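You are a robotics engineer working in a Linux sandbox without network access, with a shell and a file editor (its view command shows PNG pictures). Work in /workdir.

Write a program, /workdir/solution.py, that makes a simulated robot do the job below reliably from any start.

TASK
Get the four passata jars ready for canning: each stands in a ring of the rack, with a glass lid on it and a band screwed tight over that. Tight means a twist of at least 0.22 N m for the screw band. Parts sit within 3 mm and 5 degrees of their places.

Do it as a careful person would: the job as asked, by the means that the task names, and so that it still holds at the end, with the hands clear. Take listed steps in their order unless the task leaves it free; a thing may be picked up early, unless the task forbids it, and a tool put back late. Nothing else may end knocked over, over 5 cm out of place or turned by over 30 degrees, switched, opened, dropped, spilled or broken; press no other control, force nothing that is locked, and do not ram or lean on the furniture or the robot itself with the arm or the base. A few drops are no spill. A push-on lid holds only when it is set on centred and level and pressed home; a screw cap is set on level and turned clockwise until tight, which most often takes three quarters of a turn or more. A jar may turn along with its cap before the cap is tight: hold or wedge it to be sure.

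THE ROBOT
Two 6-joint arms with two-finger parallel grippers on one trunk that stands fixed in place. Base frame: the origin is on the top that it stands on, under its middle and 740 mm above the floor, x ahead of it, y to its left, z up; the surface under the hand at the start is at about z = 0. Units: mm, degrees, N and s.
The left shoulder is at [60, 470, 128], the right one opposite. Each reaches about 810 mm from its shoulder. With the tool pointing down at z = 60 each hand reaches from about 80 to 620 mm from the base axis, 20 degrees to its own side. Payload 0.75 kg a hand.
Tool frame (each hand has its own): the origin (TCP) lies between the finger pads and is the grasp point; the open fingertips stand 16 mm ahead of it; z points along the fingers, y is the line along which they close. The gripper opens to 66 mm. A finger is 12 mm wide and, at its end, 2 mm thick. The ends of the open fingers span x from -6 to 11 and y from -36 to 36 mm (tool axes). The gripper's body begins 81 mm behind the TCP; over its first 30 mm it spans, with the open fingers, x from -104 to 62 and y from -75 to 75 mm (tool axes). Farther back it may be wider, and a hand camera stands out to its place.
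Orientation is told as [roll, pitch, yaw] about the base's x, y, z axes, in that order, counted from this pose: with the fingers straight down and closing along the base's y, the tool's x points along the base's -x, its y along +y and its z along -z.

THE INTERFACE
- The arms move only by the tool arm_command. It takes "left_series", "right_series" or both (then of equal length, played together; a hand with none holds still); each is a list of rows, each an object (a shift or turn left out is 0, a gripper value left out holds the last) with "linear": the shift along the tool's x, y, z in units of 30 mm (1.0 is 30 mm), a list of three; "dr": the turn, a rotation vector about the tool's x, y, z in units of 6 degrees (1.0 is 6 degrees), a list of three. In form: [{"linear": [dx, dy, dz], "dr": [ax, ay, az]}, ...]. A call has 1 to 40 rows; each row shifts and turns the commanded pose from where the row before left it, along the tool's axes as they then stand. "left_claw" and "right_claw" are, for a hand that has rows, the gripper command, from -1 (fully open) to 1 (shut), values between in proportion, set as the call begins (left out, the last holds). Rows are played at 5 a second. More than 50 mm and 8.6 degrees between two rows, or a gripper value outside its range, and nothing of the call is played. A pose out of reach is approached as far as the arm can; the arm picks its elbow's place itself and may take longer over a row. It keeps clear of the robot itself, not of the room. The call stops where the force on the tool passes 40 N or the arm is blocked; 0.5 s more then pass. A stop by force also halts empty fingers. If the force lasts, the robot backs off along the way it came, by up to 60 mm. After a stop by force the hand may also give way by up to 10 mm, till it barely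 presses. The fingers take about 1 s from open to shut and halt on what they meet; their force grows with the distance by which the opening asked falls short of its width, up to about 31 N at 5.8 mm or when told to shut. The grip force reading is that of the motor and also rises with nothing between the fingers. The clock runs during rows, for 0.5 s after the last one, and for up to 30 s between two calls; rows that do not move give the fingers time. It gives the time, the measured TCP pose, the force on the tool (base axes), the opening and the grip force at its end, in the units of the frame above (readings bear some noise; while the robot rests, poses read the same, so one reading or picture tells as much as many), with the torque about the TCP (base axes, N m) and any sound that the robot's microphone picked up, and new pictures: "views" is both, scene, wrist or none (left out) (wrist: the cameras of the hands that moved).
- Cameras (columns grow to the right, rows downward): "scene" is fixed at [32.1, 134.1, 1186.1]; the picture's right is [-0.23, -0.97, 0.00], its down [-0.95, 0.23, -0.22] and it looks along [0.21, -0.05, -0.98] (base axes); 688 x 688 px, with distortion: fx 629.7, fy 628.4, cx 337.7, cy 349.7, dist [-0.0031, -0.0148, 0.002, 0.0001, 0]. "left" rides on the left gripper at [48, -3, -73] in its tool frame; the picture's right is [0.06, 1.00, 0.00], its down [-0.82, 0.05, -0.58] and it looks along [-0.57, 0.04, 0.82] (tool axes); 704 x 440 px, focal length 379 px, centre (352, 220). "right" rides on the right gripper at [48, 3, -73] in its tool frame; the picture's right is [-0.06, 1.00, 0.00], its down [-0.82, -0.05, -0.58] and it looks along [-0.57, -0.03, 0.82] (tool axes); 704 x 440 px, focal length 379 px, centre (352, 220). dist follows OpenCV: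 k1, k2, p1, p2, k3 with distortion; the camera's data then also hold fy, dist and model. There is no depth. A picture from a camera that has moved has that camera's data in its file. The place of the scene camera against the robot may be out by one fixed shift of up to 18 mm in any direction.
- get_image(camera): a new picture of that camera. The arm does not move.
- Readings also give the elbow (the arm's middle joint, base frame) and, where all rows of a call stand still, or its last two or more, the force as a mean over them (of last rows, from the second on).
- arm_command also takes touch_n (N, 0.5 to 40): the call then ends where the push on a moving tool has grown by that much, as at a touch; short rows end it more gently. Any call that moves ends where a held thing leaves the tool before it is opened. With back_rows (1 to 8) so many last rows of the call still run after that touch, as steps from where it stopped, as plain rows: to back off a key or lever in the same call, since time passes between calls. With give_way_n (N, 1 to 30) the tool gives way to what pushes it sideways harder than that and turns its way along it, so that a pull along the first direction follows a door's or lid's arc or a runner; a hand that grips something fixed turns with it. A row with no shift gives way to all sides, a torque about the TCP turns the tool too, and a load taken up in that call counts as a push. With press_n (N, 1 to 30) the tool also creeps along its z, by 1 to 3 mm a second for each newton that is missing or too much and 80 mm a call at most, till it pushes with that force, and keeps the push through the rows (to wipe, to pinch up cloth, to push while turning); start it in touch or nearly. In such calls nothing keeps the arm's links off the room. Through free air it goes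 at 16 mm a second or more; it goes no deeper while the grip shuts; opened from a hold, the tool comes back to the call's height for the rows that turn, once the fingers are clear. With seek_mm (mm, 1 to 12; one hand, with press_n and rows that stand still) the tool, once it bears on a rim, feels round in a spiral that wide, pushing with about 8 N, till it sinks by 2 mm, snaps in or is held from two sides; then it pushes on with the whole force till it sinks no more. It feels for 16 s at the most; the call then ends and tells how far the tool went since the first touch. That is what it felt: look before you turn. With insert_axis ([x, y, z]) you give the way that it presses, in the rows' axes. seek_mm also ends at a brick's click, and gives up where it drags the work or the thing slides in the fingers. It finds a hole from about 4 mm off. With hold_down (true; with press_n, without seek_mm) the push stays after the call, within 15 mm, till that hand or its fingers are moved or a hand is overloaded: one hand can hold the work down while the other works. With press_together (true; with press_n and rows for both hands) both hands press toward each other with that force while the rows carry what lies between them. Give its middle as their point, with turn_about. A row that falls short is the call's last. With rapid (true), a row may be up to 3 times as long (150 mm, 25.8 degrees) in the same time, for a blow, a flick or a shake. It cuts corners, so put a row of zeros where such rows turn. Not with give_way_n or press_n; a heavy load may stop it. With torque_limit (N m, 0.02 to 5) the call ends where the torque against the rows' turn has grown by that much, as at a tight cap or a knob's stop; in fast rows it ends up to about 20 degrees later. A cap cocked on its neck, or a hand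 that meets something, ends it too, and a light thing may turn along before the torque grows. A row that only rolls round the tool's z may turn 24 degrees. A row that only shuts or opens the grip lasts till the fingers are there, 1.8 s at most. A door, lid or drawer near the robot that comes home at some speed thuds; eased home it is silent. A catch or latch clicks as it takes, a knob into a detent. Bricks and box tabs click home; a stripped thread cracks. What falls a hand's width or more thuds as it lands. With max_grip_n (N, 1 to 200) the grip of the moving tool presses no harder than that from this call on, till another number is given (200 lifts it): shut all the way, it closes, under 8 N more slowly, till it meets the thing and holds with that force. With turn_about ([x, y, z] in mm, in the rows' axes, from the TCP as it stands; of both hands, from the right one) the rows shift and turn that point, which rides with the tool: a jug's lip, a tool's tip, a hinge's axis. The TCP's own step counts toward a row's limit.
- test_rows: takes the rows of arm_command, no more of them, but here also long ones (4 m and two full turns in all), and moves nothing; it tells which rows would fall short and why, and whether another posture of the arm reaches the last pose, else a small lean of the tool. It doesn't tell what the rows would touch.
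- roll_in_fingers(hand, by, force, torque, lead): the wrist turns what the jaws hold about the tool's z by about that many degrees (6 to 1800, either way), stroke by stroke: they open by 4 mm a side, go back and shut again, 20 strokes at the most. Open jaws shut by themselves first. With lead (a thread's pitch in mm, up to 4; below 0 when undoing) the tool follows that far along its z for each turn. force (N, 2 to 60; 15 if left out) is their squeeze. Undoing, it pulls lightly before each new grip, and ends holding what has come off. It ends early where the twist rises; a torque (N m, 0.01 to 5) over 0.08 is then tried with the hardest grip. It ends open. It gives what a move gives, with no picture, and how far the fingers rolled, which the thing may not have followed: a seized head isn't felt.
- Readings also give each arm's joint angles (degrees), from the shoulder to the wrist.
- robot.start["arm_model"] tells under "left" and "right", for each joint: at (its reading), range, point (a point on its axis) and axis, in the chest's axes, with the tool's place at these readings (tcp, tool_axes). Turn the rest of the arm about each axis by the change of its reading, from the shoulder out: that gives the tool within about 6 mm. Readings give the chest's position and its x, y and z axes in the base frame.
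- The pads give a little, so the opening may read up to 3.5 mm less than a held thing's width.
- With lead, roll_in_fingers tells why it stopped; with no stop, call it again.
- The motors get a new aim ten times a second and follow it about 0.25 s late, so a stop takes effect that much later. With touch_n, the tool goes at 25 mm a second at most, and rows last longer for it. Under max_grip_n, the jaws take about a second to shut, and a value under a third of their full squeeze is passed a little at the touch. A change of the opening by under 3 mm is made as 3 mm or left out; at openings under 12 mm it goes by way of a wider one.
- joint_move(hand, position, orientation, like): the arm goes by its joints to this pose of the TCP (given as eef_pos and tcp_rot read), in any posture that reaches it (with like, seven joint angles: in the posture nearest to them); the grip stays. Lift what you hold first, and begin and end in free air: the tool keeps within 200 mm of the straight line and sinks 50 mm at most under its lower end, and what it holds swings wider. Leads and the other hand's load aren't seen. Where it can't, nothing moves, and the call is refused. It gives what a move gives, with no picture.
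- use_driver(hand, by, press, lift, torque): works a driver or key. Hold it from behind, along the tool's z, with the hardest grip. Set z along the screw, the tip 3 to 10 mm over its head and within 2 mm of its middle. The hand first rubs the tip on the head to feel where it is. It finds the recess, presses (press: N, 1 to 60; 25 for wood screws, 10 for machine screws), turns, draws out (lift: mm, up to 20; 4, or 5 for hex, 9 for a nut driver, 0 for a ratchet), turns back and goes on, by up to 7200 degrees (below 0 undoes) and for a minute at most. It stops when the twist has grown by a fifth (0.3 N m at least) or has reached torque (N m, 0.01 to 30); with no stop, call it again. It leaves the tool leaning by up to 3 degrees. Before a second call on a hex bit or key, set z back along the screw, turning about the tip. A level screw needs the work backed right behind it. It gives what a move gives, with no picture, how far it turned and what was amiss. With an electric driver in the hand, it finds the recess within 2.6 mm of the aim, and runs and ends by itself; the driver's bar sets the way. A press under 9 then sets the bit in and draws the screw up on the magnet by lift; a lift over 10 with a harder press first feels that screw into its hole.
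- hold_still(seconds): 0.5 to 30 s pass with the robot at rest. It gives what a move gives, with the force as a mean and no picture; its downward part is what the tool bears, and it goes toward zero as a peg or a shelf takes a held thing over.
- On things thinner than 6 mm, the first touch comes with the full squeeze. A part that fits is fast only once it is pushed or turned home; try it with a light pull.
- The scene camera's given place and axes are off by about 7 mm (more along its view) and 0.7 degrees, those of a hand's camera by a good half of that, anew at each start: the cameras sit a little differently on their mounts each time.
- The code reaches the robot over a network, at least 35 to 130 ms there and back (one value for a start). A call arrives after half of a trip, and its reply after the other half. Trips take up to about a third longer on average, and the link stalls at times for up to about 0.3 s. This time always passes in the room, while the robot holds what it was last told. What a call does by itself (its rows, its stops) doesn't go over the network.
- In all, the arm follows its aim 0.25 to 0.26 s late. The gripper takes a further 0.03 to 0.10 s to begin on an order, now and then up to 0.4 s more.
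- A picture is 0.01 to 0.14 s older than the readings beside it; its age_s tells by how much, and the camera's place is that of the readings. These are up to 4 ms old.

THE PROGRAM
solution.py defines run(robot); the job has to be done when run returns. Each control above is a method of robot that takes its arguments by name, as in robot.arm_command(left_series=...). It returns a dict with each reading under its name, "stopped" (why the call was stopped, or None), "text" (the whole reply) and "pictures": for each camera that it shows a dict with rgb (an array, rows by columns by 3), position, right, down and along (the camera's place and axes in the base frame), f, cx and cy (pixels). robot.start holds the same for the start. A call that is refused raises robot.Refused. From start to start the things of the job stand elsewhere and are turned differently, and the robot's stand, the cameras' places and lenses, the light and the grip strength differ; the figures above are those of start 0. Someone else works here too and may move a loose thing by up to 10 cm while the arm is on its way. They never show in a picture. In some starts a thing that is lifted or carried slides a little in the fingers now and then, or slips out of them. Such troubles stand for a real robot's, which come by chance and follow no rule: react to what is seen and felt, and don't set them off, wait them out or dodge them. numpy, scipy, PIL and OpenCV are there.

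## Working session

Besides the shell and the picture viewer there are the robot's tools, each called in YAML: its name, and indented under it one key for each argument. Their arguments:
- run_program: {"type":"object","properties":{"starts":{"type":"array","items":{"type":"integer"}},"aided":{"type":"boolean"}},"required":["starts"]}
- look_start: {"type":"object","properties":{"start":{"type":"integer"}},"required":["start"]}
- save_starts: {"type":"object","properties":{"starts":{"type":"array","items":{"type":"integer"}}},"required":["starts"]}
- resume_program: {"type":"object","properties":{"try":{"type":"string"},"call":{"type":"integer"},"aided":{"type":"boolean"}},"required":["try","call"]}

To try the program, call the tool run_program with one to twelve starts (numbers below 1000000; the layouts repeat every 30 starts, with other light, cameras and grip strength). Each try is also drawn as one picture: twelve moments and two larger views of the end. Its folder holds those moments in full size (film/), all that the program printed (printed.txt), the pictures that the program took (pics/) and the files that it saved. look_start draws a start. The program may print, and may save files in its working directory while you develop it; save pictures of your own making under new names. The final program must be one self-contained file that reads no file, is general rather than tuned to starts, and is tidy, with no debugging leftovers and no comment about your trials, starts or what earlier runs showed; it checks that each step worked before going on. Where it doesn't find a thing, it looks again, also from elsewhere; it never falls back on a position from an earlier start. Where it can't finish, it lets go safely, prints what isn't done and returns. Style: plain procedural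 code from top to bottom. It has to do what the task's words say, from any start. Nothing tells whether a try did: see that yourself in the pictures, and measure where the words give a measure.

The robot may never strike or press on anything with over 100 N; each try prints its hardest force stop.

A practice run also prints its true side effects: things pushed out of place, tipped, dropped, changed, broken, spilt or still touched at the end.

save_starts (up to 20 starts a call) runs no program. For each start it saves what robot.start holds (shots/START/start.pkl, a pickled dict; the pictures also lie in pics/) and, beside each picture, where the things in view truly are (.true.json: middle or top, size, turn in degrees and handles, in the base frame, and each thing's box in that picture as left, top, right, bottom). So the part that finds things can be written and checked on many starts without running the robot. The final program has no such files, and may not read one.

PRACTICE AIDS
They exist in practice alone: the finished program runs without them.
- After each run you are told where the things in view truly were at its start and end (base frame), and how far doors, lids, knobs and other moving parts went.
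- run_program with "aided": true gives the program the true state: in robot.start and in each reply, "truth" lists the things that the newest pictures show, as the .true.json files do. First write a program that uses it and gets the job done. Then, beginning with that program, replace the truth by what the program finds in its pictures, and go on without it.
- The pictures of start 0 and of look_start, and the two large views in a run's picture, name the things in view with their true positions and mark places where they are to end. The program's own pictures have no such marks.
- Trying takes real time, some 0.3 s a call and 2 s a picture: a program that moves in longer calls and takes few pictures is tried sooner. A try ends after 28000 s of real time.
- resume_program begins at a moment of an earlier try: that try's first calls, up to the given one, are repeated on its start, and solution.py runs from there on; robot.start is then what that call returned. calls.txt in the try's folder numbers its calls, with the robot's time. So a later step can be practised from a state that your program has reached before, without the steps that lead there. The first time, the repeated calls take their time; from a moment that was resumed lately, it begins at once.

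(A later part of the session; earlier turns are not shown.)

```bash
cd /workdir; cat src/p6_survey.py src/p7_carry.py
```

```text
# ---------------------------------------------------------------- the survey

TABLE_LOW, TABLE_HIGH = np.array([-120.0, -750]), np.array([700.0, 750])


def sweep(arm, table, shift):
    """Pictures of all the table that the arm reaches, from two arcs round its shoulder."""
    outer = [pose_beside(arm, (b + shift) * DEG, 400, 400, 150 * DEG, -25 * DEG) for b in range(96, -31, -21)]
    inner = [pose_beside(arm, (b + shift) * DEG, 200, 330) for b in range(-95, 102, 28)]
    views = []
    for q in inner + outer:
        if q is not None and path_clearance(arm, [q], obstacles(table)) > 20:
            travel(arm, q, obstacles(table))
            views.append(hand_view(arm))
    park(arm, table)
    return views


def covered_share(views, grid):
    """For points on a level plane, how far the pictures agree that something bright lies there."""
    bright, bare = np.zeros((2, *grid.shape[:2]))
    for view in views:
        pixels, steep = project(view, grid), length((grid - view.position)[..., :2]) < 1.3 * view.position[2]
        bright += steep * sample(plate_likeness(view), pixels)
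        bare += steep * sample(table_likeness(colours(view)), pixels)
    return bright / (bright + 3 * bare + 0.3)


def find_backdrop(views, table):
    """Cylinders that cover the leaflet behind the rack."""
    grid = plane_grid((380, -430), (660, 430), 0, 4)
    paper = (covered_share(views, grid) > 0.6) & (length(grid - table.rack) > RACK_RADIUS + 12)
    paper = cv2.morphologyEx(paper.astype(np.uint8), cv2.MORPH_OPEN, np.ones((13, 15), np.uint8))
    return slope_columns(grid[paper[:, j].argmax(), j, :2] for j in range(0, grid.shape[1], 5) if paper[:, j].any())


def missing_parts(table):
    """How many parts of each kind are not accounted for. A jar goes by the kind of its topmost piece."""
    jars = [part.kind for part in table.parts if part.stage != 'loose']
    loose = [part.kind for part in table.parts if part.stage == 'loose']
    return {'jar': 4 - len(jars), 'lid': 4 - loose.count('lid') - jars.count('lid') - jars.count('band'),
            'band': 4 - loose.count('band') - jars.count('band')}


def survey(arms, table):
    """Finds the jars, lids and bands that are not yet known, and what stands in the way."""
    views, missing = [], missing_parts(table)
    for shift in (0, 10, -7):
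        for arm in arms:
            views += sweep(arm, table, shift)
        table.backdrop = find_backdrop(views, table)
        found = [part for part in spot_parts(views, TABLE_LOW, TABLE_HIGH)
                 if unclaimed(table, part.place) and length((part.place - table.rack)[:2]) > RACK_RADIUS + 5]
        found = [part for kind, count in missing.items() for part in [p for p in found if p.kind == kind][:count]]
        if sum(part.score > 0.6 for part in found) == sum(missing.values()):
            break
    table.parts += found
    table.surveys += 1
    for part in table.parts:
        part.setbacks = 0


# ---------------------------------------------------------------- finding a part again

def measure(view, part):
    """Corrects the place of a part from a close picture. Returns its fit, or None where it isn't there."""
    fit = fit_part(view, part.kind, part.place, level_shifts(24))
    if fit.share < 0.8 and part.place[2] > part.height + 50:
        tipped = [fit_part(view, part.kind, part.place + z * UP, level_shifts(9), UP, level_shifts(4) * 7 * DEG)
                  for z in (0, 7)]
        fit = max([fit] + tipped, key=lambda fit: fit.share)
    if fit.share < 0.6 or abs(fit.top[2] - part.place[2]) > 12:
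        return None
    if part.stage in ('open', 'placed', 'lidded') or fit.top[2] < 30:
        z = np.clip(fit.top[2], part.height - 1.5, part.height + 1.5)
        fit.top += (fit.top - view.position) * (z - fit.top[2]) / (fit.top - view.position)[2]
    part.place = fit.top
    return fit


def standing_match(table, part, views, low, high):
    """A part like this one that these pictures agree on, where no other is known to stand; or None."""
    topmost = (part.kind, part.height - HEIGHTS[part.kind] if part.stage != 'loose' else part.place[2] - part.height)
    for kind, floor in (topmost, (part.kind if part.stage == 'loose' else 'jar', 0)):
        for found in spot_parts(views, low, high, floor):
            if found.kind == kind and found.score > 1.1 and unclaimed(table, found.place, part):
                return found
    return None


def recognise(table, part, views, low, high):
    """Notes where these pictures agree that a lost part stands, or a lost jar lies. Returns whether they do."""
    standing, closed = standing_match(table, part, views, low, high), part.stage in ('screwed', 'tight')
    for patch in red_patches(views, low, high) if part.stage != 'loose' else []:
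        fit = unclaimed(table, patch, part) and fit_lying(views, patch, closed)
        if fit and fit.score > max(2.4, 2 * standing.score if standing else 0):
            part.place, part.lying = fit.top, fit.axis
            if not closed:
                part.kind, part.stage, part.height = 'jar', 'open', HEIGHTS['jar']
            return True
    if standing:
        part.place = standing.place if part.stage == 'loose' else at_height(standing.place, part.height)
        part.lying = None
    return standing is not None


def find_again(arms, table, part):
    """Looks for a part that is not where it was: round that place from several sides, then all over the table."""
    nearest = min(arms, key=lambda arm: length(arm.shoulder - part.place))
    views = []
    for view in views_of(nearest, table, at_height(part.place, part.place[2] / 2 + 30), 6):
        views.append(view)
        if len(views) >= 3 and recognise(table, part, views, part.place[:2] - 200, part.place[:2] + 200):
            return
    park(nearest, table)
    for shift in (5, -4):
        views += [view for arm in arms for view in sweep(arm, table, shift)]
        if recognise(table, part, views, TABLE_LOW, TABLE_HIGH):
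            return
    table.parts = [p for p in table.parts if p is not part]


# ---------------------------------------------------------------- planning grips

LEANS = np.array([0, 8, -8, 16, -16, 24, -24, 32]) * DEG

# Where the fingers take a part: the openings that it gives, how far under its top, how far ahead of the TCP.
HOLDS = {'jar': SimpleNamespace(narrowest=43.0, widest=50.0, under=8.0, ahead=5.0),
         'body': SimpleNamespace(narrowest=51.0, widest=58.0, under=46.0, ahead=5.0),
         'lid': SimpleNamespace(narrowest=41.0, widest=47.5, under=5.5, ahead=10.5),
         'lid on a jar': SimpleNamespace(narrowest=41.0, widest=45.4, under=3.5, ahead=10.5),
         'band': SimpleNamespace(narrowest=49.5, widest=56.0, under=10.0, ahead=8.0)}


def hold_for(part):
    """How a part is carried: a jar whose lid or band is still loose goes by its body."""
    if part.stage in ('lidded', 'banded'):
        return HOLDS['body']
    return HOLDS['lid on a jar' if part.kind == 'lid' and part.place[2] > 50 else part.kind]


def grip_point(hold, top, R):
    """Where the TCP stands when the hand, turned so, has a part with this top between its fingers."""
    return top - hold.under * UP - R @ [1, 0, hold.ahead + 8 * abs(R[2, 0])]


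def look_point(top, R):
    """Where the TCP stands for a close look at a part."""
    return top + R @ [6, 0, -50]


def side_points(top, R):
    """Where the TCP stands for a look, past what it holds, at the place where that is to go."""
    return [top + R @ [8, side, -back] for back in (68, 115) for side in (85, -85)]


def reaches(arm, P, R):
    """Whether a pose is in reach with some way to spare."""
    q = joints_for(arm, P, R)
    return q is not None and 29 * DEG < q[2] < 162 * DEG and q[4] > 15 * DEG and abs(q[5]) < 160 * DEG


def stance(arm, hold, top, lean, columns, rise, placing=False):
    """The best turn of the hand for having a part at a place, and how much room it leaves; None if there is none."""
    options = []
    for roll in np.arange(-150, 151, 15) * DEG:
        R = hand_axes(arm, top, roll, lean)
        P = grip_point(hold, top, R)
        looks = side_points(top, R) if placing else [look_point(top, R)]
        hull = hand_outline(66) @ R.T
        if reaches(arm, P, R) and reaches(arm, P + rise * UP, R) \
                and any(reaches(arm, p, R) and clearance(p + hull, columns) > 12 for p in looks):
            room = clearance(np.vstack([P + hull, P + rise * UP + hull]), columns)
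            options.append(SimpleNamespace(axes=R, room=room, merit=min(room, 22) - abs(roll)))
    return max(options, key=lambda option: option.merit, default=None)


def plan_carry(arms, table, part, top, rise, onto=None):
    """The arm, and the turns of its hand at both ends, that bring a part's top to a place; None if none does."""
    plans = []
    for lean in LEANS:
        for arm in arms:
            if all(plan.merit < 22 - 25 * abs(lean) for plan in plans):
                take = stance(arm, hold_for(part), part.place, lean, obstacles(table, part), 25)
                put = take and stance(arm, hold_for(part), top, lean, obstacles(table, onto or part), rise, True)
                if put and min(take.room, put.room) > 4:
                    plans.append(SimpleNamespace(arm=arm, part=part, top=top, take=take.axes, put=put.axes,
                                                 merit=min(take.merit, put.merit) - 25 * abs(lean)))
    return max(plans, key=lambda plan: plan.merit, default=None)


def free_spots(table, part):
    """Places on the table where a part could stand, and the room round each."""
    spots = plane_grid((40, -440), (470, 440), 0, 15).reshape(-1, 3)
    columns = np.vstack([obstacles(table, part)] + table.taken)
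    room = (length(spots[:, None, :2] - columns[:, :2]) - columns[:, 2]).min(axis=1) - PART_RADIUS
    return spots[room > 12], room[room > 12]


# ---------------------------------------------------------------- taking and putting down

def go_to(arm, table, P, R):
    goal = joints_for(arm, P, R)
    if goal is None:
        raise Trouble('the %s arm cannot reach %s' % (arm.name, np.round(P)))
    travel(arm, goal, obstacles(table))


def look_at(arm, part):
    """Measures a part from where the hand is."""
    fit = measure(hand_view(arm), part)
    if fit is None:
        raise Trouble('a %s is not where it was' % part.kind, part)
    return fit


def approach(arms, arm, table, part, R):
    """Brings a hand over a part, with the other hand out of the way, and measures the part."""
    park(arms[arm is arms[0]], table)
    go_to(arm, table, look_point(part.place, R), R)
    return look_at(arm, part)


def in_finger_plane(R, axis):
    """An axis in the tool's frame, as the shut fingers leave it."""
    along = R.T @ axis * [1, 0, 1]
    return along / length(along)


def note_hold(arm, part, hold, axis):
    """Keeps how a part lies in the fingers that have just shut on it."""
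    P, R = tool_pose(arm)
    top = R.T @ (part.place - P) * [1, 0, 1]
    arm.held = SimpleNamespace(part=part, hold=hold, width=arm.gap, gripped=top, top=top, axis=in_finger_plane(R, axis))


def grip(arm, part, hold, R):
    """Closes the fingers on the part under the hand, after a last look, and makes sure that they have it."""
    step_to(arm, part.place - 20 * R[:, 2], R)
    fit = look_at(arm, part)
    settle(arm, grip_point(hold, part.place, R), R, 1.2, 8)
    set_fingers(arm, 0)
    if not hold.narrowest < arm.gap < hold.widest:
        let_go(arm)
        raise Trouble('the fingers missed a %s' % part.kind, part)
    note_hold(arm, part, hold, fit.axis if length(fit.axis[:2]) > 3 * DEG and fit.share > 0.8 else UP)


def lift(arm, by):
    arm.held.part.lifted = True
    arm.load = 0.0 if arm.held.part.stage == 'loose' else 3.0
    move(arm, line_path(arm, tool_pose(arm)[0] + by * UP, speed=10))


def let_go(arm):
    """Takes the push off, opens the fingers and draws the hand back clear of the part."""
    P, R = tool_pose(arm)
    back = 30
    if arm.held is not None:
        arm.held.part.place, arm.held.part.lifted = P + R @ arm.held.top, False
        back = max(back, 26 - arm.held.top[2])
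    arm.held, arm.load = None, 0.0
    move(arm, [arm.q])
    set_fingers(arm, 66)
    move(arm, line_path(arm, P - back * R[:, 2], R, 12))


def take(arms, table, plan):
    approach(arms, plan.arm, table, plan.part, plan.take)
    grip(plan.arm, plan.part, hold_for(plan.part), plan.take)
    lift(plan.arm, 25)


def check_hold(arm, view):
    """Measures how the held part lies in the fingers, since it may have slid or tipped."""
    held, (P, R) = arm.held, tool_pose(arm)
    if arm.gap < held.width - 8:
        raise Trouble('a %s slipped out of the fingers' % held.part.kind)
    slides = plane_grid((-6, -6), (6.5, 14.5), 0, 1).reshape(-1, 3) @ R.T[[0, 2, 1]]
    tips = np.outer(np.arange(-32, 33, 4) * DEG, R[:, 1])
    fit = fit_part(view, held.part.kind, P + R @ held.gripped, slides, R @ held.axis, tips)
    top, pushed_up = R.T @ (fit.top - P), 9 if fit.share > 0.9 else 4
    if fit.share > 0.7 and abs(top[1]) < 2.5 and held.gripped[2] - pushed_up < top[2] < 14:
        held.top, held.axis = top, in_finger_plane(R, fit.axis)


def held_pose(arm, top, R):
    """The pose of the tool, turned about as R, that has the held part upright with its top at a place."""
    R = levelled(R, arm.held.axis)
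    return top - R @ arm.held.top, R


def look_past(arm, table, top, R):
    """Yields pictures of the place where the held part is to go, from either side of it."""
    R = levelled(R, arm.held.axis)
    here = tool_pose(arm)[0]
    for point in sorted(side_points(top, R), key=lambda p: length(p - here) + 10 * length(p - top)):
        if joints_for(arm, point, R) is not None and clearance(hand_points(arm, point, R), obstacles(table)) > 5:
            go_to(arm, table, point, R)
            view = hand_view(arm)
            check_hold(arm, view)
            yield view


def lower(arm, top, R, rise):
    """Lowers the held part, which hangs over a place, until it bears on something or tips.

    Returns how far over the place its top then stands, and the level part of its axis."""
    move(arm, line_path(arm, *held_pose(arm, top + (rise + 40) * UP, R)))
    step_to(arm, *held_pose(arm, top + (rise + 21) * UP, R))
    check_hold(arm, hand_view(arm))
    goal, R = held_pose(arm, top, R)
    step_to(arm, goal + (rise + 14) * UP, R, 4)
    for height in (rise + 7, rise):
        step_to(arm, goal + height * UP, speed=4)
    for height in np.linspace(rise, -6, int(rise / 14) + 2)[1:]:
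        moved = follow(arm, line_path(arm, goal + height * UP, speed=4))
        check_hold(arm, hand_view(arm))
        P, R = tool_pose(arm)
        over, leaning = (P + R @ arm.held.top - top)[2], at_height(R @ arm.held.axis, 0)
        if not moved or over > height + 7 or length(leaning) > 6 * DEG:
            break
    return over, leaning


def put_on_table(arm, table, spot, R):
    """Stands the held part on the table, where the spot is seen to be bare."""
    part, top = arm.held.part, at_height(spot, arm.held.part.height)
    for view in look_past(arm, table, top, R):
        nearby = spot_parts([view], spot[:2] - 90, spot[:2] + 90)
        if any(p.score > 0.6 and length(p.place[:2] - spot[:2]) < 54 for p in nearby):
            table.taken.append((*spot[:2], 60, 0))
            raise Trouble('something stands on the spot')
        break
    go_to(arm, table, *held_pose(arm, top + 68 * UP, R))
    if lower(arm, top, R, 24)[0] > 8:
        table.taken.append((*spot[:2], 60, 0))
        raise Trouble('something lies on the spot')
    let_go(arm)
    part.place[2] = part.height
```

```bash
cd /workdir; cat src/p8_job.py src/p9_run.py
```

```text
# ---------------------------------------------------------------- the job

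STROKE = 280 * DEG
TIGHT_TWIST = 0.33
SEATED = {'lid': LID_ON, 'band': BAND_ON}


def turning_axes(arm, top):
    """The hand upright, wound back for a whole clockwise stroke."""
    return hand_axes(arm, top, -STROKE / 2)


def screwing_arm(arms, table, jar, spot):
    """The arm that can screw a band down on a jar at this spot, or None."""
    arm, top = min(arms, key=lambda arm: length(arm.shoulder - spot)), at_height(spot, BAND_DOWN)
    turns = [hand_axes(arm, top, roll) for roll in np.linspace(-STROKE / 2, STROKE / 2, 15)]
    swept = np.vstack([top + hand_outline(66) @ R.T for R in turns])
    fits = all(reaches(arm, top + z * UP, turns[0]) for z in (0, 65)) and clearance(swept, obstacles(table, jar)) > 14
    return arm if fits else None


def plan_meeting(arms, table, jar, spot):
    """Where a jar from this spot can hang in one hand while the other takes its body from the side, or None."""
    upper = min(arms, key=lambda arm: length(arm.shoulder - spot))
    holder, columns = arms[upper is arms[0]], obstacles(table, jar)
    for height in range(45, 190, 20):
        for draw in (0, 0.1, 0.2):
            top = at_height(spot + draw * (upper.shoulder - spot), BAND_DOWN + height)
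            foot = np.vstack([at_height(p, height) + circle(PART_RADIUS, 8) for p in (top, (top + spot) / 2)])
            if not reaches(upper, top, turning_axes(upper, top)) or clearance(foot, columns) < 18:
                continue
            for swing in np.array([0, 12, -12, 24, -24]) * DEG:
                R = hand_axes(holder, top, swing, 95 * DEG)
                path = [joints_for(holder, top + R @ [0, 0, -back] - 61 * UP, R) for back in (150, 100, 50, 0)]
                if all(q is not None and -93 * DEG < q[4] < -25 * DEG and q[2] > 35 * DEG for q in path) \
                        and path_clearance(holder, path, columns) > 22:
                    return SimpleNamespace(upper=upper, holder=holder, top=top, axes=R, waiting=path[0])
    return None


def loose_plan(arms, table, jar, spot, kind):
    """The best plan for bringing a loose lid or band onto a jar at this spot, or None."""
    top = at_height(spot, SEATED[kind])
    loose = [part for part in table.parts if part.kind == kind and part.stage == 'loose']
    plans = (plan_carry(arms, table, part, top, 70, jar) for part in sorted(loose, key=lambda p: length(p.place - top)))
    return next((plan for plan in plans if plan), None)


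def workable(arms, table, jar, spot):
    """Whether all that is left to do to a jar can be done with it standing at this spot."""
    wanted = {'open': ('lid', 'band'), 'placed': ('lid', 'band'), 'lidded': ('band',)}.get(jar.stage, ())
    return screwing_arm(arms, table, jar, spot) and plan_meeting(arms, table, jar, spot) \
        and all(loose_plan(arms, table, jar, spot, kind) for kind in wanted)


def bring_to_station(arms, table, jar):
    """Carries a jar to a free spot between the arms, if possible one from which it may wander a little."""
    spots, room = free_spots(table, jar)
    reach = np.sort([length((spots - arm.shoulder)[:, :2]) for arm in arms], axis=0)
    cost = reach[1] + 2 * np.maximum(reach[0] - 490, 0) - 2 * np.minimum(room, 45)
    for play_round in (circle(9, 4), np.zeros((1, 3))):
        for spot in spots[np.argsort(cost)][:150]:
            plan = all(workable(arms, table, jar, spot + off) for off in play_round) \
                and plan_carry(arms, table, jar, at_height(spot, jar.height), 65)
            if plan:
                take(arms, table, plan)
                put_on_table(plan.arm, table, spot, plan.put)
                jar.stage = 'placed' if jar.stage == 'open' else jar.stage
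                return
    raise Trouble('there is no spot to work on a jar')


def sight_jar(arm, table, jar, R):
    """Measures a jar past what the hand holds, from side after side until one picture is clear."""
    fits = []
    for view in look_past(arm, table, at_height(jar.place, SEATED[arm.held.part.kind]), R):
        fits += filter(None, [measure(view, jar)])
        if fits and fits[-1].share > 0.8:
            break
    if not fits:
        raise Trouble('a jar is not where it was', jar)
    jar.place = max(fits, key=lambda fit: fit.share).top


def lay_on(arm, table, jar, R):
    """Brings the held lid or band down onto a jar. Where it catches on the rim, it is tried a little aside.

    The arm gives outwards as it bears down, so the aim lies slightly towards its shoulder."""
    kind, inwards = arm.held.part.kind, -about_z(heading(arm, jar.place))[:, 0]
    shift, sideways = 0.5 * inwards, 0.0
    for _ in range(5):
        sight_jar(arm, table, jar, R)
        if kind == 'lid' and head_on(arm.lens, arm.held.top, arm.held.axis):
            raise Trouble('a lid has tipped in the fingers')
        top = jar.place + (SEATED[kind] - jar.height) * UP + shift + sideways * R[:, 1]
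        over, leaning = lower(arm, top, R, 14 if kind == 'lid' else 22)
        tips_on_rim = (arm.held.top - [2, 0, 16]) @ arm.held.axis - (LID_ON - HEIGHTS['jar']) if kind == 'lid' else 0
        if length(leaning) > 4.5 * DEG:
            shift += leaning / length(leaning) * (1.2 if kind == 'lid' else -1.2)
        elif not -3.5 < over < max(5, tips_on_rim + 2):
            shift += 0.4 * inwards
            sideways = -1.1 if sideways > 0 else 1.1
        else:
            return
        lift(arm, 45)
    raise Trouble('a %s does not go on its jar' % kind, jar)


def sits_well(fit, jar, kind):
    """Whether a measured lid or band lies level on this jar, and as low as it should."""
    low = -4 < fit.top[2] - SEATED[kind] < 3
    return low and length((fit.top - jar.place)[:2]) < 15 and length(fit.axis[:2]) < 4 * DEG


def put_on(arms, table, jar, kind):
    """Lays a lid or a band on a jar and checks how it sits. One that lies there askew is laid on anew."""
    plan = loose_plan(arms, table, jar, jar.place, kind)
    if plan is None:
        raise Trouble('no %s can be brought to a jar' % kind)
    arm, part = plan.arm, plan.part
    if not sits_well(approach(arms, arm, table, part, plan.take), jar, kind):
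        grip(arm, part, hold_for(part), plan.take)
        lift(arm, 25)
        lay_on(arm, table, jar, plan.put)
        let_go(arm)
        if not sits_well(approach(arms, arm, table, part, plan.put), jar, kind):
            raise Trouble('a %s sits askew' % kind)
    table.parts = [p for p in table.parts if p is not part]
    jar.kind, jar.place, jar.height = kind, part.place, SEATED[kind]
    jar.stage = 'lidded' if kind == 'lid' else 'banded'


def turned_path(arm, angle, sink=0.0):
    """Turns the tool clockwise about the upright axis of what it holds."""
    P, R = tool_pose(arm)
    top = P + R @ arm.held.top
    turns = [(about_z(-t * angle), t * sink) for t in np.linspace(0, 1, int(abs(angle) / (8 * DEG)) + 2)[1:]]
    path = [joints_for(arm, top + turn @ (P - top) - down * UP, turn @ R) for turn, down in turns]
    if any(q is None for q in path):
        raise Trouble('the %s wrist cannot turn further' % arm.name)
    return path


def screw_down(arms, table, jar):
    """Turns the band in whole strokes until it has sunk onto the lid, or the jar only turns along."""
    arm = screwing_arm(arms, table, jar, jar.place)
    for stroke in range(5):
        R = turning_axes(arm, jar.place)
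        approach(arms, arm, table, jar, R)
        jar.height = np.clip(jar.place[2], BAND_DOWN, BAND_ON)
        if stroke >= 3 and jar.height < BAND_DOWN + 2:
            break
        grip(arm, jar, HOLDS['band'], R)
        arm.load = -8.0
        move(arm, [arm.q])
        move(arm, turned_path(arm, STROKE, 1.5))
        let_go(arm)
    jar.stage = 'screwed'


def twist_tight(arm):
    """Turns on in small steps until the wrists feel enough twist twice, or plenty once. Returns whether they did."""
    goal, twists = arm.q.copy(), [0.0]
    while goal[5] < 150 * DEG and arm.gap > HOLDS['band'].narrowest + 1:
        goal[5] += (1.5 if twists[-1] > 0.16 else 4) * DEG
        if not follow(arm, [goal]):
            break
        twists.append(arm.twist)
        if sorted(twists)[-2] > TIGHT_TWIST or twists[-1] > 1.4 * TIGHT_TWIST:
            return True
    return False


def raised_hand_pose(arm):
    """The resting pose with the wrist bent upwards, from which the hand is brought in level."""
    return resting_pose(arm) * [1, 1, 1, 1, 0, 1] + [0, 0, 0, 0, -30 * DEG, 0]


def round_hand(arm, table):
    """The obstacles, with a column round this arm's hand."""
    return np.vstack([obstacles(table), (*tool_pose(arm)[0][:2], 120, 600)])


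def withdraw_holder(holder, upper, table):
    """Opens the level hand, draws it back from the jar and returns it to its resting pose."""
    set_fingers(holder, 66)
    P, R = tool_pose(holder)
    for back in np.arange(150 - (tool_pose(upper)[0] - P) @ R[:, 2], 10, -15):
        if joints_for(holder, P - back * R[:, 2], R) is not None:
            move(holder, line_path(holder, P - back * R[:, 2], R, 20))
            break
    travel(holder, raised_hand_pose(holder), round_hand(upper, table))
    swing_to(holder, resting_pose(holder))


def hold_body(holder):
    set_fingers(holder, 0)
    if not HOLDS['body'].narrowest < holder.gap < HOLDS['body'].widest:
        raise Trouble('the holding hand does not have its jar')


def tighten(arms, table, jar):
    """One hand lifts the jar by its band, the other holds its body, and the band is twisted tight."""
    meeting = plan_meeting(arms, table, jar, jar.place)
    upper, holder, R = meeting.upper, meeting.holder, turning_axes(meeting.upper, jar.place)
    approach(arms, upper, table, jar, R)
    grip(upper, jar, HOLDS['band'], R)
    spot = jar.place
    lift(upper, meeting.top[2] - spot[2])
    settle(upper, *held_pose(upper, meeting.top, R))
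    swing_to(holder, raised_hand_pose(holder))
    travel(holder, meeting.waiting, round_hand(upper, table))
    set_fingers(upper, 0)
    check_hold(upper, hand_view(upper))
    P, hanging = tool_pose(upper)
    body = P + hanging @ (upper.held.top - 61 * upper.held.axis)
    step_to(holder, body - 50 * meeting.axes[:, 2], meeting.axes, 20)
    settle(holder, body - 4 * meeting.axes[:, 2], meeting.axes)
    for attempt in range(4):
        hold_body(holder)
        if attempt:
            let_go(upper)
            go_to(upper, table, look_point(jar.place, R), R)
            look_at(upper, jar)
            grip(upper, jar, HOLDS['band'], R)
            lift(upper, 0)
        if twist_tight(upper):
            break
    else:
        raise Trouble('a band does not get tight')
    jar.stage, jar.height = 'tight', BAND_DOWN
    move(upper, [upper.q])
    withdraw_holder(holder, upper, table)
    move(upper, line_path(upper, tool_pose(upper)[0] + at_height(spot - meeting.top, 0)))
    lower(upper, at_height(spot, BAND_DOWN), tool_pose(upper)[1], 24)
    let_go(upper)
    jar.place[2] = jar.height


# ---------------------------------------------------------------- filling the rack

def ring_top(table, ring):
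    return at_height(table.rack + about_z(table.yaw) @ RING_PLACES[ring], PLATE_TOP + BAND_DOWN)


def racked_jars(table):
    return [part for part in table.parts if part.stage == 'racked']


def stands_in_ring(view, table, jar):
    """Whether a picture from afar shows that a jar is still in its ring."""
    jar.place = ring_top(table, jar.ring)
    fit = fit_part(view, 'band', jar.place, level_shifts(5))
    return fit.share > 0.5 and length(fit.top - jar.place) < 10


def rack_evidence(view, table):
    """1 where the holes in a picture lie as expected, -1 where it speaks against the rack's place, else 0."""
    dots = hole_centres(view, table.rack) - table.rack
    index = dots[length(dots) < RACK_RADIUS] @ about_z(table.yaw)[:, :2] / HOLE_PITCH
    fitting = np.sum(length(wrapped(index - 0.5, 1)) * HOLE_PITCH < 3)
    if fitting >= max(4, 0.6 * len(index)):
        return 1
    rim = project(view, at_height(table.rack, PLATE_TOP) + circle(RACK_RADIUS - 12, 60)[None])
    return -1 if len(index) - fitting >= 5 or sample(table_likeness(colours(view)), rim).sum() > 8 else 0


def follow_rack(view, table):
    """Keeps the rack's place up to date, since it may be pushed. Returns whether the picture shows where it is."""
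    for near in [table.rack] + rack_candidates(view):
        seen = see_rack(view, near, table.yaw)
        if seen is not None:
            axes, rack = view.axes @ seen.axes, at_height(view.position + view.axes @ seen.middle, 0)
            turn = wrapped(np.arctan2(axes[1, 0], axes[0, 0]) - table.yaw, np.pi / 2)
            if length(rack - table.rack) + 65 * abs(turn) > 3:
                table.rack, table.yaw = rack, table.yaw + turn
            return True
    return rack_evidence(view, table) > 0


def check_rack(arms, table):
    """Looks at the rack and the jars in it again. A jar that is not in its ring has to be put back."""
    arm, other = sorted(arms, key=lambda arm: length(arm.shoulder - table.rack))
    park(other, table)
    unseen = racked_jars(table)
    full = len(unseen) == 4
    for view in views_of(arm, table, table.rack + 15 * len(unseen) * UP, 6):
        if follow_rack(view, table) or full:
            unseen = [jar for jar in unseen if not stands_in_ring(view, table, jar)]
            if not unseen:
                return
    for jar in unseen:
        jar.stage, jar.ring = 'tight', None
    raise Trouble('the rack or a jar in it is not where it was', *unseen)


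def stand_in_ring(arms, table, jar):
    """Carries a closed jar into the free ring that is hardest to reach."""
    def reach(ring):
        return min(length(ring_top(table, ring) - arm.shoulder) for arm in arms)

    check_rack(arms, table)
    free = sorted(set(range(4)) - {part.ring for part in table.parts}, key=reach, reverse=True)
    plans = ((ring, plan_carry(arms, table, jar, ring_top(table, ring), 120)) for ring in free)
    ring, plan = next(((ring, plan) for ring, plan in plans if plan), (None, None))
    if plan is None:
        raise Trouble('no free ring can be reached')
    arm = plan.arm
    take(arms, table, plan)
    top = ring_top(table, ring)
    go_to(arm, table, *held_pose(arm, top + 120 * UP, plan.put))
    if rack_evidence(hand_view(arm), table) < 0:
        raise Trouble('the rack is not where it was')
    for aside in [np.zeros(3), *circle(3, 5)]:
        over, leaning = lower(arm, top + aside, plan.put, 42)
        if abs(over) < 4 and length(leaning) < 6 * DEG:
            break
    else:
        raise Trouble('a jar does not go into its ring')
    let_go(arm)
    approach(arms, arm, table, jar, plan.put)
    if length((jar.place - top)[:2]) > 3 or abs(jar.place - top)[2] > 3.5:
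        raise Trouble('a jar does not stand in its ring')
    jar.stage, jar.ring = 'racked', ring


# ---------------------------------------------------------------- after a step that went wrong

SWIVEL_FORCE = 7.0


def put_back(arm, table):
    """Stands what a hand carries on a roomy spot nearby."""
    held, lean = arm.held, -np.arcsin(arm.held.axis[0])
    spots, room = free_spots(table, held.part)
    cost = length(spots - at_height(held.part.place, 0)) - 4 * np.minimum(room, 60)
    for least_room in (20, 4):
        for spot in spots[np.argsort(cost)]:
            put = stance(arm, held.hold, at_height(spot, held.part.height), lean, obstacles(table), 65, True)
            if put and put.room > least_room:
                put_on_table(arm, table, spot, put.axes)
                return
    raise Trouble('there is no spot to put a %s down' % held.part.kind)


def empty_hand(arm, table, lost):
    """Lets go of what a hand holds, safely. A part that has slipped out of it is added to the lost ones."""
    held = arm.held
    set_fingers(arm, 66 if held is None else 0)
    if held is not None and arm.gap < held.width - 8:
        held.part.place, held.part.lifted = at_height(tool_pose(arm)[0], held.part.height), False
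        lost.append(held.part)
        arm.held, arm.load = None, 0.0
        set_fingers(arm, 66)
    elif held is not None and held.part.lifted:
        put_back(arm, table)
    elif held is not None:
        let_go(arm)


def set_down_here(arm):
    """Lowers what a hand holds straight down until it bears on something, and lets go."""
    P = tool_pose(arm)[0]
    for z in np.arange(P[2], 0, -6):
        if not follow(arm, line_path(arm, at_height(P, z), speed=4)) or tool_pose(arm)[0][2] > z + 7:
            break
    let_go(arm)


def tipping_way(jar):
    """Where the pinched point of a lying jar goes as the jar is tipped up: its foot first slides, then stays."""
    under, angles = HOLDS[jar.kind].under, np.arange(0, 91, 3) * DEG
    up = (jar.height - under) * np.sin(angles) + PART_RADIUS * np.cos(angles)
    out = (jar.height - under) * np.cos(angles) - PART_RADIUS * np.sin(angles)
    return at_height(jar.place, 0) + np.outer(up, UP) + np.outer(np.minimum(out - 45, 0) - under, jar.lying)


def tipping_poses(jar, lean, turn):
    """The turn of a hand across a lying jar, and its places: for a look, then for tipping the jar up."""
    R = about_z(np.arctan2(jar.lying[1], jar.lying[0]) + turn) @ about_y(-lean) @ FINGERS_DOWN
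    look = jar.place - 50 * jar.lying + R @ [20, 0, -100]
    return R, np.vstack([look, tipping_way(jar) - R @ [1, 0, HOLDS[jar.kind].ahead]])


def plan_tipping(arms, table, jar):
    """The arm, and the lean and turn of its hand, that can tip a lying jar up."""
    for lean in LEANS:
        for arm in arms:
            for turn in (np.pi, 0):
                R, points = tipping_poses(jar, lean, turn)
                hull = np.vstack([P + hand_outline(66) @ R.T for P in points])
                if all(reaches(arm, P, R) for P in points) and clearance(hull, obstacles(table, jar)) > 2:
                    return arm, lean, turn
    raise Trouble('a fallen jar cannot be reached')


def stand_up(arms, table, jar):
    """Tips a fallen jar up on its foot, pinching its top so lightly that it swivels between the fingers."""
    hold, (arm, lean, turn) = HOLDS[jar.kind], plan_tipping(arms, table, jar)
    park(arms[arm is arms[0]], table)
    R, points = tipping_poses(jar, lean, turn)
    go_to(arm, table, points[0], R)
    fit = fit_lying([hand_view(arm)], jar.place - (jar.height - PASSATA_MIDDLE) * jar.lying, jar.kind == 'band')
    if fit.score < 0.5 or fit.axis @ jar.lying < 0.9:
        raise Trouble('a fallen jar is not where it was', jar)
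    jar.place, jar.lying = fit.top, fit.axis
    R, points = tipping_poses(jar, lean, turn)
    step_to(arm, points[1] - 55 * R[:, 2], R)
    settle(arm, points[1], R)
    set_fingers(arm, 0, SWIVEL_FORCE)
    if not hold.narrowest < arm.gap < hold.widest:
        let_go(arm)
        raise Trouble('the fingers missed a fallen jar', jar)
    way = [joints_for(arm, P, R) for P in points[2:]]
    if any(q is None for q in way) or not follow(arm, way):
        let_go(arm)
        raise Trouble('a fallen jar did not come up', jar)
    set_fingers(arm, 0)
    jar.place, jar.lying = at_height(tipping_way(jar)[-1], jar.height), None
    note_hold(arm, jar, hold, UP)
    check_hold(arm, hand_view(arm))
    if length((R @ arm.held.axis)[:2]) > 6 * DEG:
        lift(arm, 10)
        lower(arm, jar.place, R, 14)
    let_go(arm)
    approach(arms, arm, table, jar, R)


def recover(arms, table, lost):
    """Brings both hands back to rest, empty, and looks for the lost parts. Returns whether that worked."""
    for attempt in range(6):
        try:
            for arm, other in (arms, arms[::-1]):
                if arm.q[4] < 0:
                    withdraw_holder(arm, other, table)
            for arm in sorted(arms, key=lambda arm: arm.held is not None):
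                if attempt >= 4 and arm.held is not None:
                    set_down_here(arm)
                empty_hand(arm, table, lost)
                park(arm, table)
            while lost:
                find_again(arms, table, lost[-1])
                lost.pop()
            return True
        except (Trouble, arms[0].robot.Refused) as trouble:
            print('While clearing the hands:', trouble.args[0])
    return False


# ---------------------------------------------------------------- the whole job

NEEDS = {'open': 'has no lid', 'placed': 'has no lid', 'lidded': 'has no band', 'banded': 'has a loose band',
         'screwed': 'has a band that is not tight', 'tight': 'is closed but not in the rack'}


def next_jar(table):
    """The jar to go on with: one that is begun, else the nearest to the middle; troublesome ones last."""
    jars = [part for part in table.parts if part.stage in NEEDS and part.setbacks < 6]
    return min(jars, key=lambda jar: (jar.setbacks // 3, jar.stage == 'open', length(jar.place[:2] - (150, 0))),
               default=None)


def advance(arms, table, jar):
    """Does the next step for a jar."""
    if jar.lying is not None:
        stand_up(arms, table, jar)
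    elif jar.stage == 'tight':
        stand_in_ring(arms, table, jar)
    elif jar.stage == 'open' or not workable(arms, table, jar, jar.place):
        bring_to_station(arms, table, jar)
    elif jar.stage in ('placed', 'lidded'):
        put_on(arms, table, jar, 'lid' if jar.stage == 'placed' else 'band')
    elif jar.stage == 'banded':
        screw_down(arms, table, jar)
    else:
        tighten(arms, table, jar)


def work(arms, table):
    """Does every step that can be done with the known parts, and ends with a look at the rack."""
    while (jar := next_jar(table)) is not None:
        jar.setbacks += 1
        advance(arms, table, jar)
        jar.setbacks -= 1
    check_rack(arms, table)


def report(table):
    print('%d of 4 jars stand closed in the rack.' % len(racked_jars(table)))
    for part in table.parts:
        if part.stage in NEEDS:
            print('Not done: a jar', NEEDS[part.stage] if part.lying is None else 'lies on its side')
    for kind, count in missing_parts(table).items():
        if count > 0:
            print('Not done: %d of the %ss could not be found' % (count, kind))


def run(robot):
    arms = [new_arm(robot, name) for name in ('left', 'right')]
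    table = SimpleNamespace(surveys=0, parts=[], backdrop=[], taken=[], rack=None, yaw=0.0)
    lost = []
    for _ in range(40):
        if not recover(arms, table, lost):
            break
        try:
            if table.surveys == 0:
                calibrate(arms, table)
            if next_jar(table) is None and len(racked_jars(table)) < 4:
                if table.surveys == 3:
                    break
                survey(arms, table)
            work(arms, table)
            if len(racked_jars(table)) == 4:
                break
        except (Trouble, robot.Refused) as trouble:
            print('Setback:', trouble.args[0])
            lost = list(trouble.args[1:])
    recover(arms, table, [])
    report(table)
```

```bash
cd /workdir; cat dev/harness.py dev/tail.py dev/show.py dev/t11.py; grep -n -i "unsure\|Setback\|askew\|lay" runs/032_start86/detail.txt | head -60
```

```text
# ================= dev harness
import pickle, time, traceback, sys
np.set_printoptions(precision=2,suppress=True,linewidth=170)
LOG=[]; ARMS=[]; DEV=SimpleNamespace(tag='',truth=[],time=0,last=None,n=0)
def note(**kw): LOG[-1].update(kw)
class Spy:
    def __init__(s,robot): s._r=robot; s.start=robot.start; s.Refused=robot.Refused; s._keep('start',{},robot.start)
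    def _keep(s,name,kw,r):
        d={k:v for k,v in r.items() if k!='pictures'}
        d['pictures']={c:{a:(cv2.imencode('.png',b[...,::-1])[1] if a=='rgb' else b) for a,b in p.items()} for c,p in (r.get('pictures') or {}).items()}
        f=sys._getframe(2); st=[]
        while f and len(st)<9: st.append(f.f_code.co_name); f=f.f_back
        d.update(call=name,n=DEV.n,kw={k:v for k,v in kw.items() if 'series' not in k},hand=kw.get('hand') or kw.get('camera') or ('left' if 'left_series' in kw else 'right'),tag=DEV.tag,stack=st,
                 arms={a.name:dict(q=a.q.copy(),error=a.error.copy(),lens=a.lens,lens_axes=a.lens_axes,bias=a.bias.copy(),load=a.load,held=a.held and a.held.part.kind,opening=a.opening) for a in ARMS})
        LOG.append(d); DEV.n+=1
        if r.get('truth'): DEV.truth=r['truth']
        if 'time' in r: DEV.time=r['time']
        if name!='get_image': DEV.last=r
        if r.get('stopped'): print('  STOP t',DEV.time,'call',DEV.n-1,st[:6],r['stopped'][:160])
        if 'out of reach' in r.get('text',''): print('  REACH t',DEV.time,'call',DEV.n-1,st[2:7],[l[-110:] for l in r['text'].split('\n') if 'out of reach' in l])
        snd=[l for l in r.get('text','').split('\n') if 'sound' in l.lower() or 'microphone' in l.lower()]
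        if snd: print('  SOUND t',DEV.time,snd)
    def __getattr__(s,name):
        def call(**kw):
            r=getattr(s._r,name)(**kw); s._keep(name,kw,r); return r
        return call
_new_arm=new_arm
def new_arm(robot,name):
    a=_new_arm(robot,name); ARMS.append(a); return a
_follow=follow
def follow(arm,path,**o):
    q0=arm.q.copy(); ok=_follow(arm,path,**o)
    prev=np.array([q0]+list(path)); d=np.diff(prev,axis=0); lead=np.zeros(6)
    for x in d: lead=np.where(abs(x)>1e-4,np.clip(x/5e-4,-1,1),lead)
    note(goal=path[-1],q=arm.q.copy(),lead=lead,dq=path[-1]-q0,tau=joint_loads(arm,path[-1])); return ok
def guarded(fn):
    def run(robot):
        try: fn(Spy(robot))
        except BaseException: traceback.print_exc(file=sys.stdout)
        finally: pickle.dump(LOG,open('log.pkl','wb'))
    return run
def truth_near(p,r=45,kinds=('jar','lid','band')):
    return [t for t in DEV.truth if any(k in t['name'] for k in kinds) and length(np.array(t['centre'][:2])-p[:2])<r]
def tstr(T): return ' | '.join('%s %s y%d t%d %s'%(t['name'].split()[-1],[int(v) for v in t['centre']],t['yaw'],t['tilt'],[int(v) for v in t['foot_top_z']]) for t in T)
def wrapf(name,after=None,before=None):
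    f=globals()[name]
    def g(*a,**k):
        if before: before(*a,**k)
        r=f(*a,**k)
        if after: after(r,*a,**k)
        return r
    globals()[name]=g
def fm(x): return np.round(x,1).tolist()
def _m(r,v,p):
    note(kind=p.kind,place=p.place.copy())
    if r is None or r.share<0.85 or length(r.axis[:2])>2*DEG: print('   measure',DEV.n-1,p.kind,p.stage,fm(p.place),r and (fm(r.axis[:2]/DEG),float(round(r.share,2))))
wrapf('measure',_m)
def _h0(a,v): DEV.h=(a.held.top,a.held.axis)
def _h(r,a,v):
    note(htop=a.held.top,haxis=a.held.axis)
    if a.held.top is DEV.h[0]: print('   hold unsure',DEV.n-1,a.held.part.kind)
    elif length(a.held.top-DEV.h[0])>2.5 or length(a.held.axis-DEV.h[1])>3*DEG: print('   hold',DEV.n-1,a.held.part.kind,fm(a.held.top-DEV.h[0]),'%.1f'%((a.held.axis-DEV.h[1])[0]/DEG))
wrapf('check_hold',_h,_h0)
def _l(r,a,top,R,rise):
    P,R=tool_pose(a); print('   lower',DEV.n-1,a.held.part.kind,'over %.1f lean %.1f'%(r[0],length(r[1])/DEG),'off',fm((R.T@(P+R@a.held.top-top))[:2]),'Fz',DEV.last[a.name+'_contact_force'][2])
wrapf('lower',_l)
wrapf('lift',lambda r,a,by:by==25 and print('   take',a.name[0],a.held.part.kind,'lean %.0f'%(-a.held.axis[0]/DEG),'gap',a.gap))
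wrapf('follow_rack',lambda r,v,t:r or print('   rack unseen',DEV.n-1))
wrapf('find_again',lambda r,arms,t,p:print('   found again',p.kind,fm(p.place),p.lying is not None and 'lying',any(q is p for q in t.parts),'t',DEV.time,tstr(truth_near(p.place))),lambda *a:setattr(DEV,'tag','find'))
wrapf('calibrate',None,lambda *a:setattr(DEV,'tag','cal'))
wrapf('stand_up',lambda r,a,t,jar:print('   found standing',fm(jar.place),tstr(truth_near(jar.place))))
wrapf('survey',lambda r,a,table:print('t',DEV.time,*['%s%.1f'%(p.kind[0],p.score) for p in table.parts],len(table.backdrop)),lambda *a:setattr(DEV,'tag','survey'))
wrapf('advance',lambda r,a,t,jar:print('t',DEV.time,'call',DEV.n,jar.stage,fm(jar.place)),lambda a,t,jar:setattr(DEV,'tag',jar.stage))
_tt=twist_tight
def twist_tight(arm):
    n=len(LOG); r=_tt(arm); print('   twist',r,[(d['right_ft_torque'][2],d['left_ft_torque'][2]) for d in LOG[n:]][-5:],len(LOG)-n,arm.gap); return r
run=guarded(run)
_print=print
def print(*a,**k):
    s=' '.join(map(str,a))
    with open('detail.txt','a') as f: f.write(s+'\n')
    if k or s.startswith(('Setback','While','Not done','  STOP','  REACH','  SOUND','   found')) or 'of 4' in s: _print(s[:150],**k)
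import sys; sys.path.insert(0,'/workdir/dev')
from lib import *
def show(run,ns,cols=3,scale=.66,V=None,out='/tmp/m.png'):
    V=V or views(run,ns=ns); ims=[]
    for v in V:
        if v.d['n'] in ns:
            im=cv2.resize(bgr(v),None,fx=scale,fy=scale,interpolation=cv2.INTER_AREA); cv2.putText(im,'%d %s %s'%(v.d['n'],v.arm.name[0],v.d['stack'][1]),(5,18),0,.55,(0,255,0),2); ims.append(im)
    while len(ims)%cols: ims.append(ims[0]*0)
    cv2.imwrite(out,np.vstack([np.hstack(ims[i:i+cols]) for i in range(0,len(ims),cols)]))
def calls(run,a,b):
    L=pickle.load(open(glob.glob(f'/workdir/runs/{run}*/log.pkl')[0],'rb'))
    for d in L[a:b]:
        h=d['hand']; A=mkarm(h,d); P=tool_pose(A,d.get('q'))[0]
        st=[s for s in d['stack'] if s not in('play','follow','move','g','run','<module>','advance','<genexpr>','hand_view')][:3]
        print(d['n'],h[0],'PIC' if d['call']=='get_image' else '',*st,P.round(1),'' if 'goal' not in d else 'miss%s'%(P-tool_pose(A,d['goal'])[0]).round(1),'' if d['call']=='get_image' else 'F%s g%s'%(d[h+'_contact_force'],d[h+'_finger_gap']))
if __name__=='__main__':
    if sys.argv[2]=='c': calls(sys.argv[1],int(sys.argv[3]),int(sys.argv[4]))
    else: show(sys.argv[1],[int(x) for x in sys.argv[2:]])
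from lib import *
V=[v for v in views('027_start48',ns=range(160,200)) if 'htop' in v.d]
ims=[]
for v in V:
    a=v.arm; P,R=tool_pose(a)
    slides = plane_grid((-6, -6), (6.5, 14.5), 0, 1).reshape(-1, 3) @ R.T[[0, 2, 1]]
    tips = np.outer(np.arange(-32, 33, 4) * DEG, R[:, 1])
    fit=fit_part(v,'band',P+R@np.array([1,0,-2.]),slides,R@v.d['haxis'],tips)
    print(v.d['n'],v.d['htop'],v.d['haxis'],'fit',R.T@(fit.top-P),R.T@fit.axis,round(fit.share,2))
3:  STOP t 264.1 call 118 ['play', 'follow', 'follow', 'move', 'travel', 'go_to'] stopped in row 6 (left hand): the held thing left the tool; the commanded pose is now the measured one
4:Setback: the left arm was stopped: stopped in row 6 (left hand): the held thing left the tool; the commanded pose is now the measured one
45:Setback: a lid is not where it was
54:   hold unsure 610 band
56:   hold unsure 613 band
57:   hold unsure 616 band
58:   hold unsure 621 band
59:   hold unsure 623 band
61:   hold unsure 626 band
62:   hold unsure 629 band
63:   hold unsure 634 band
64:   hold unsure 636 band
67:Setback: a band sits askew
```

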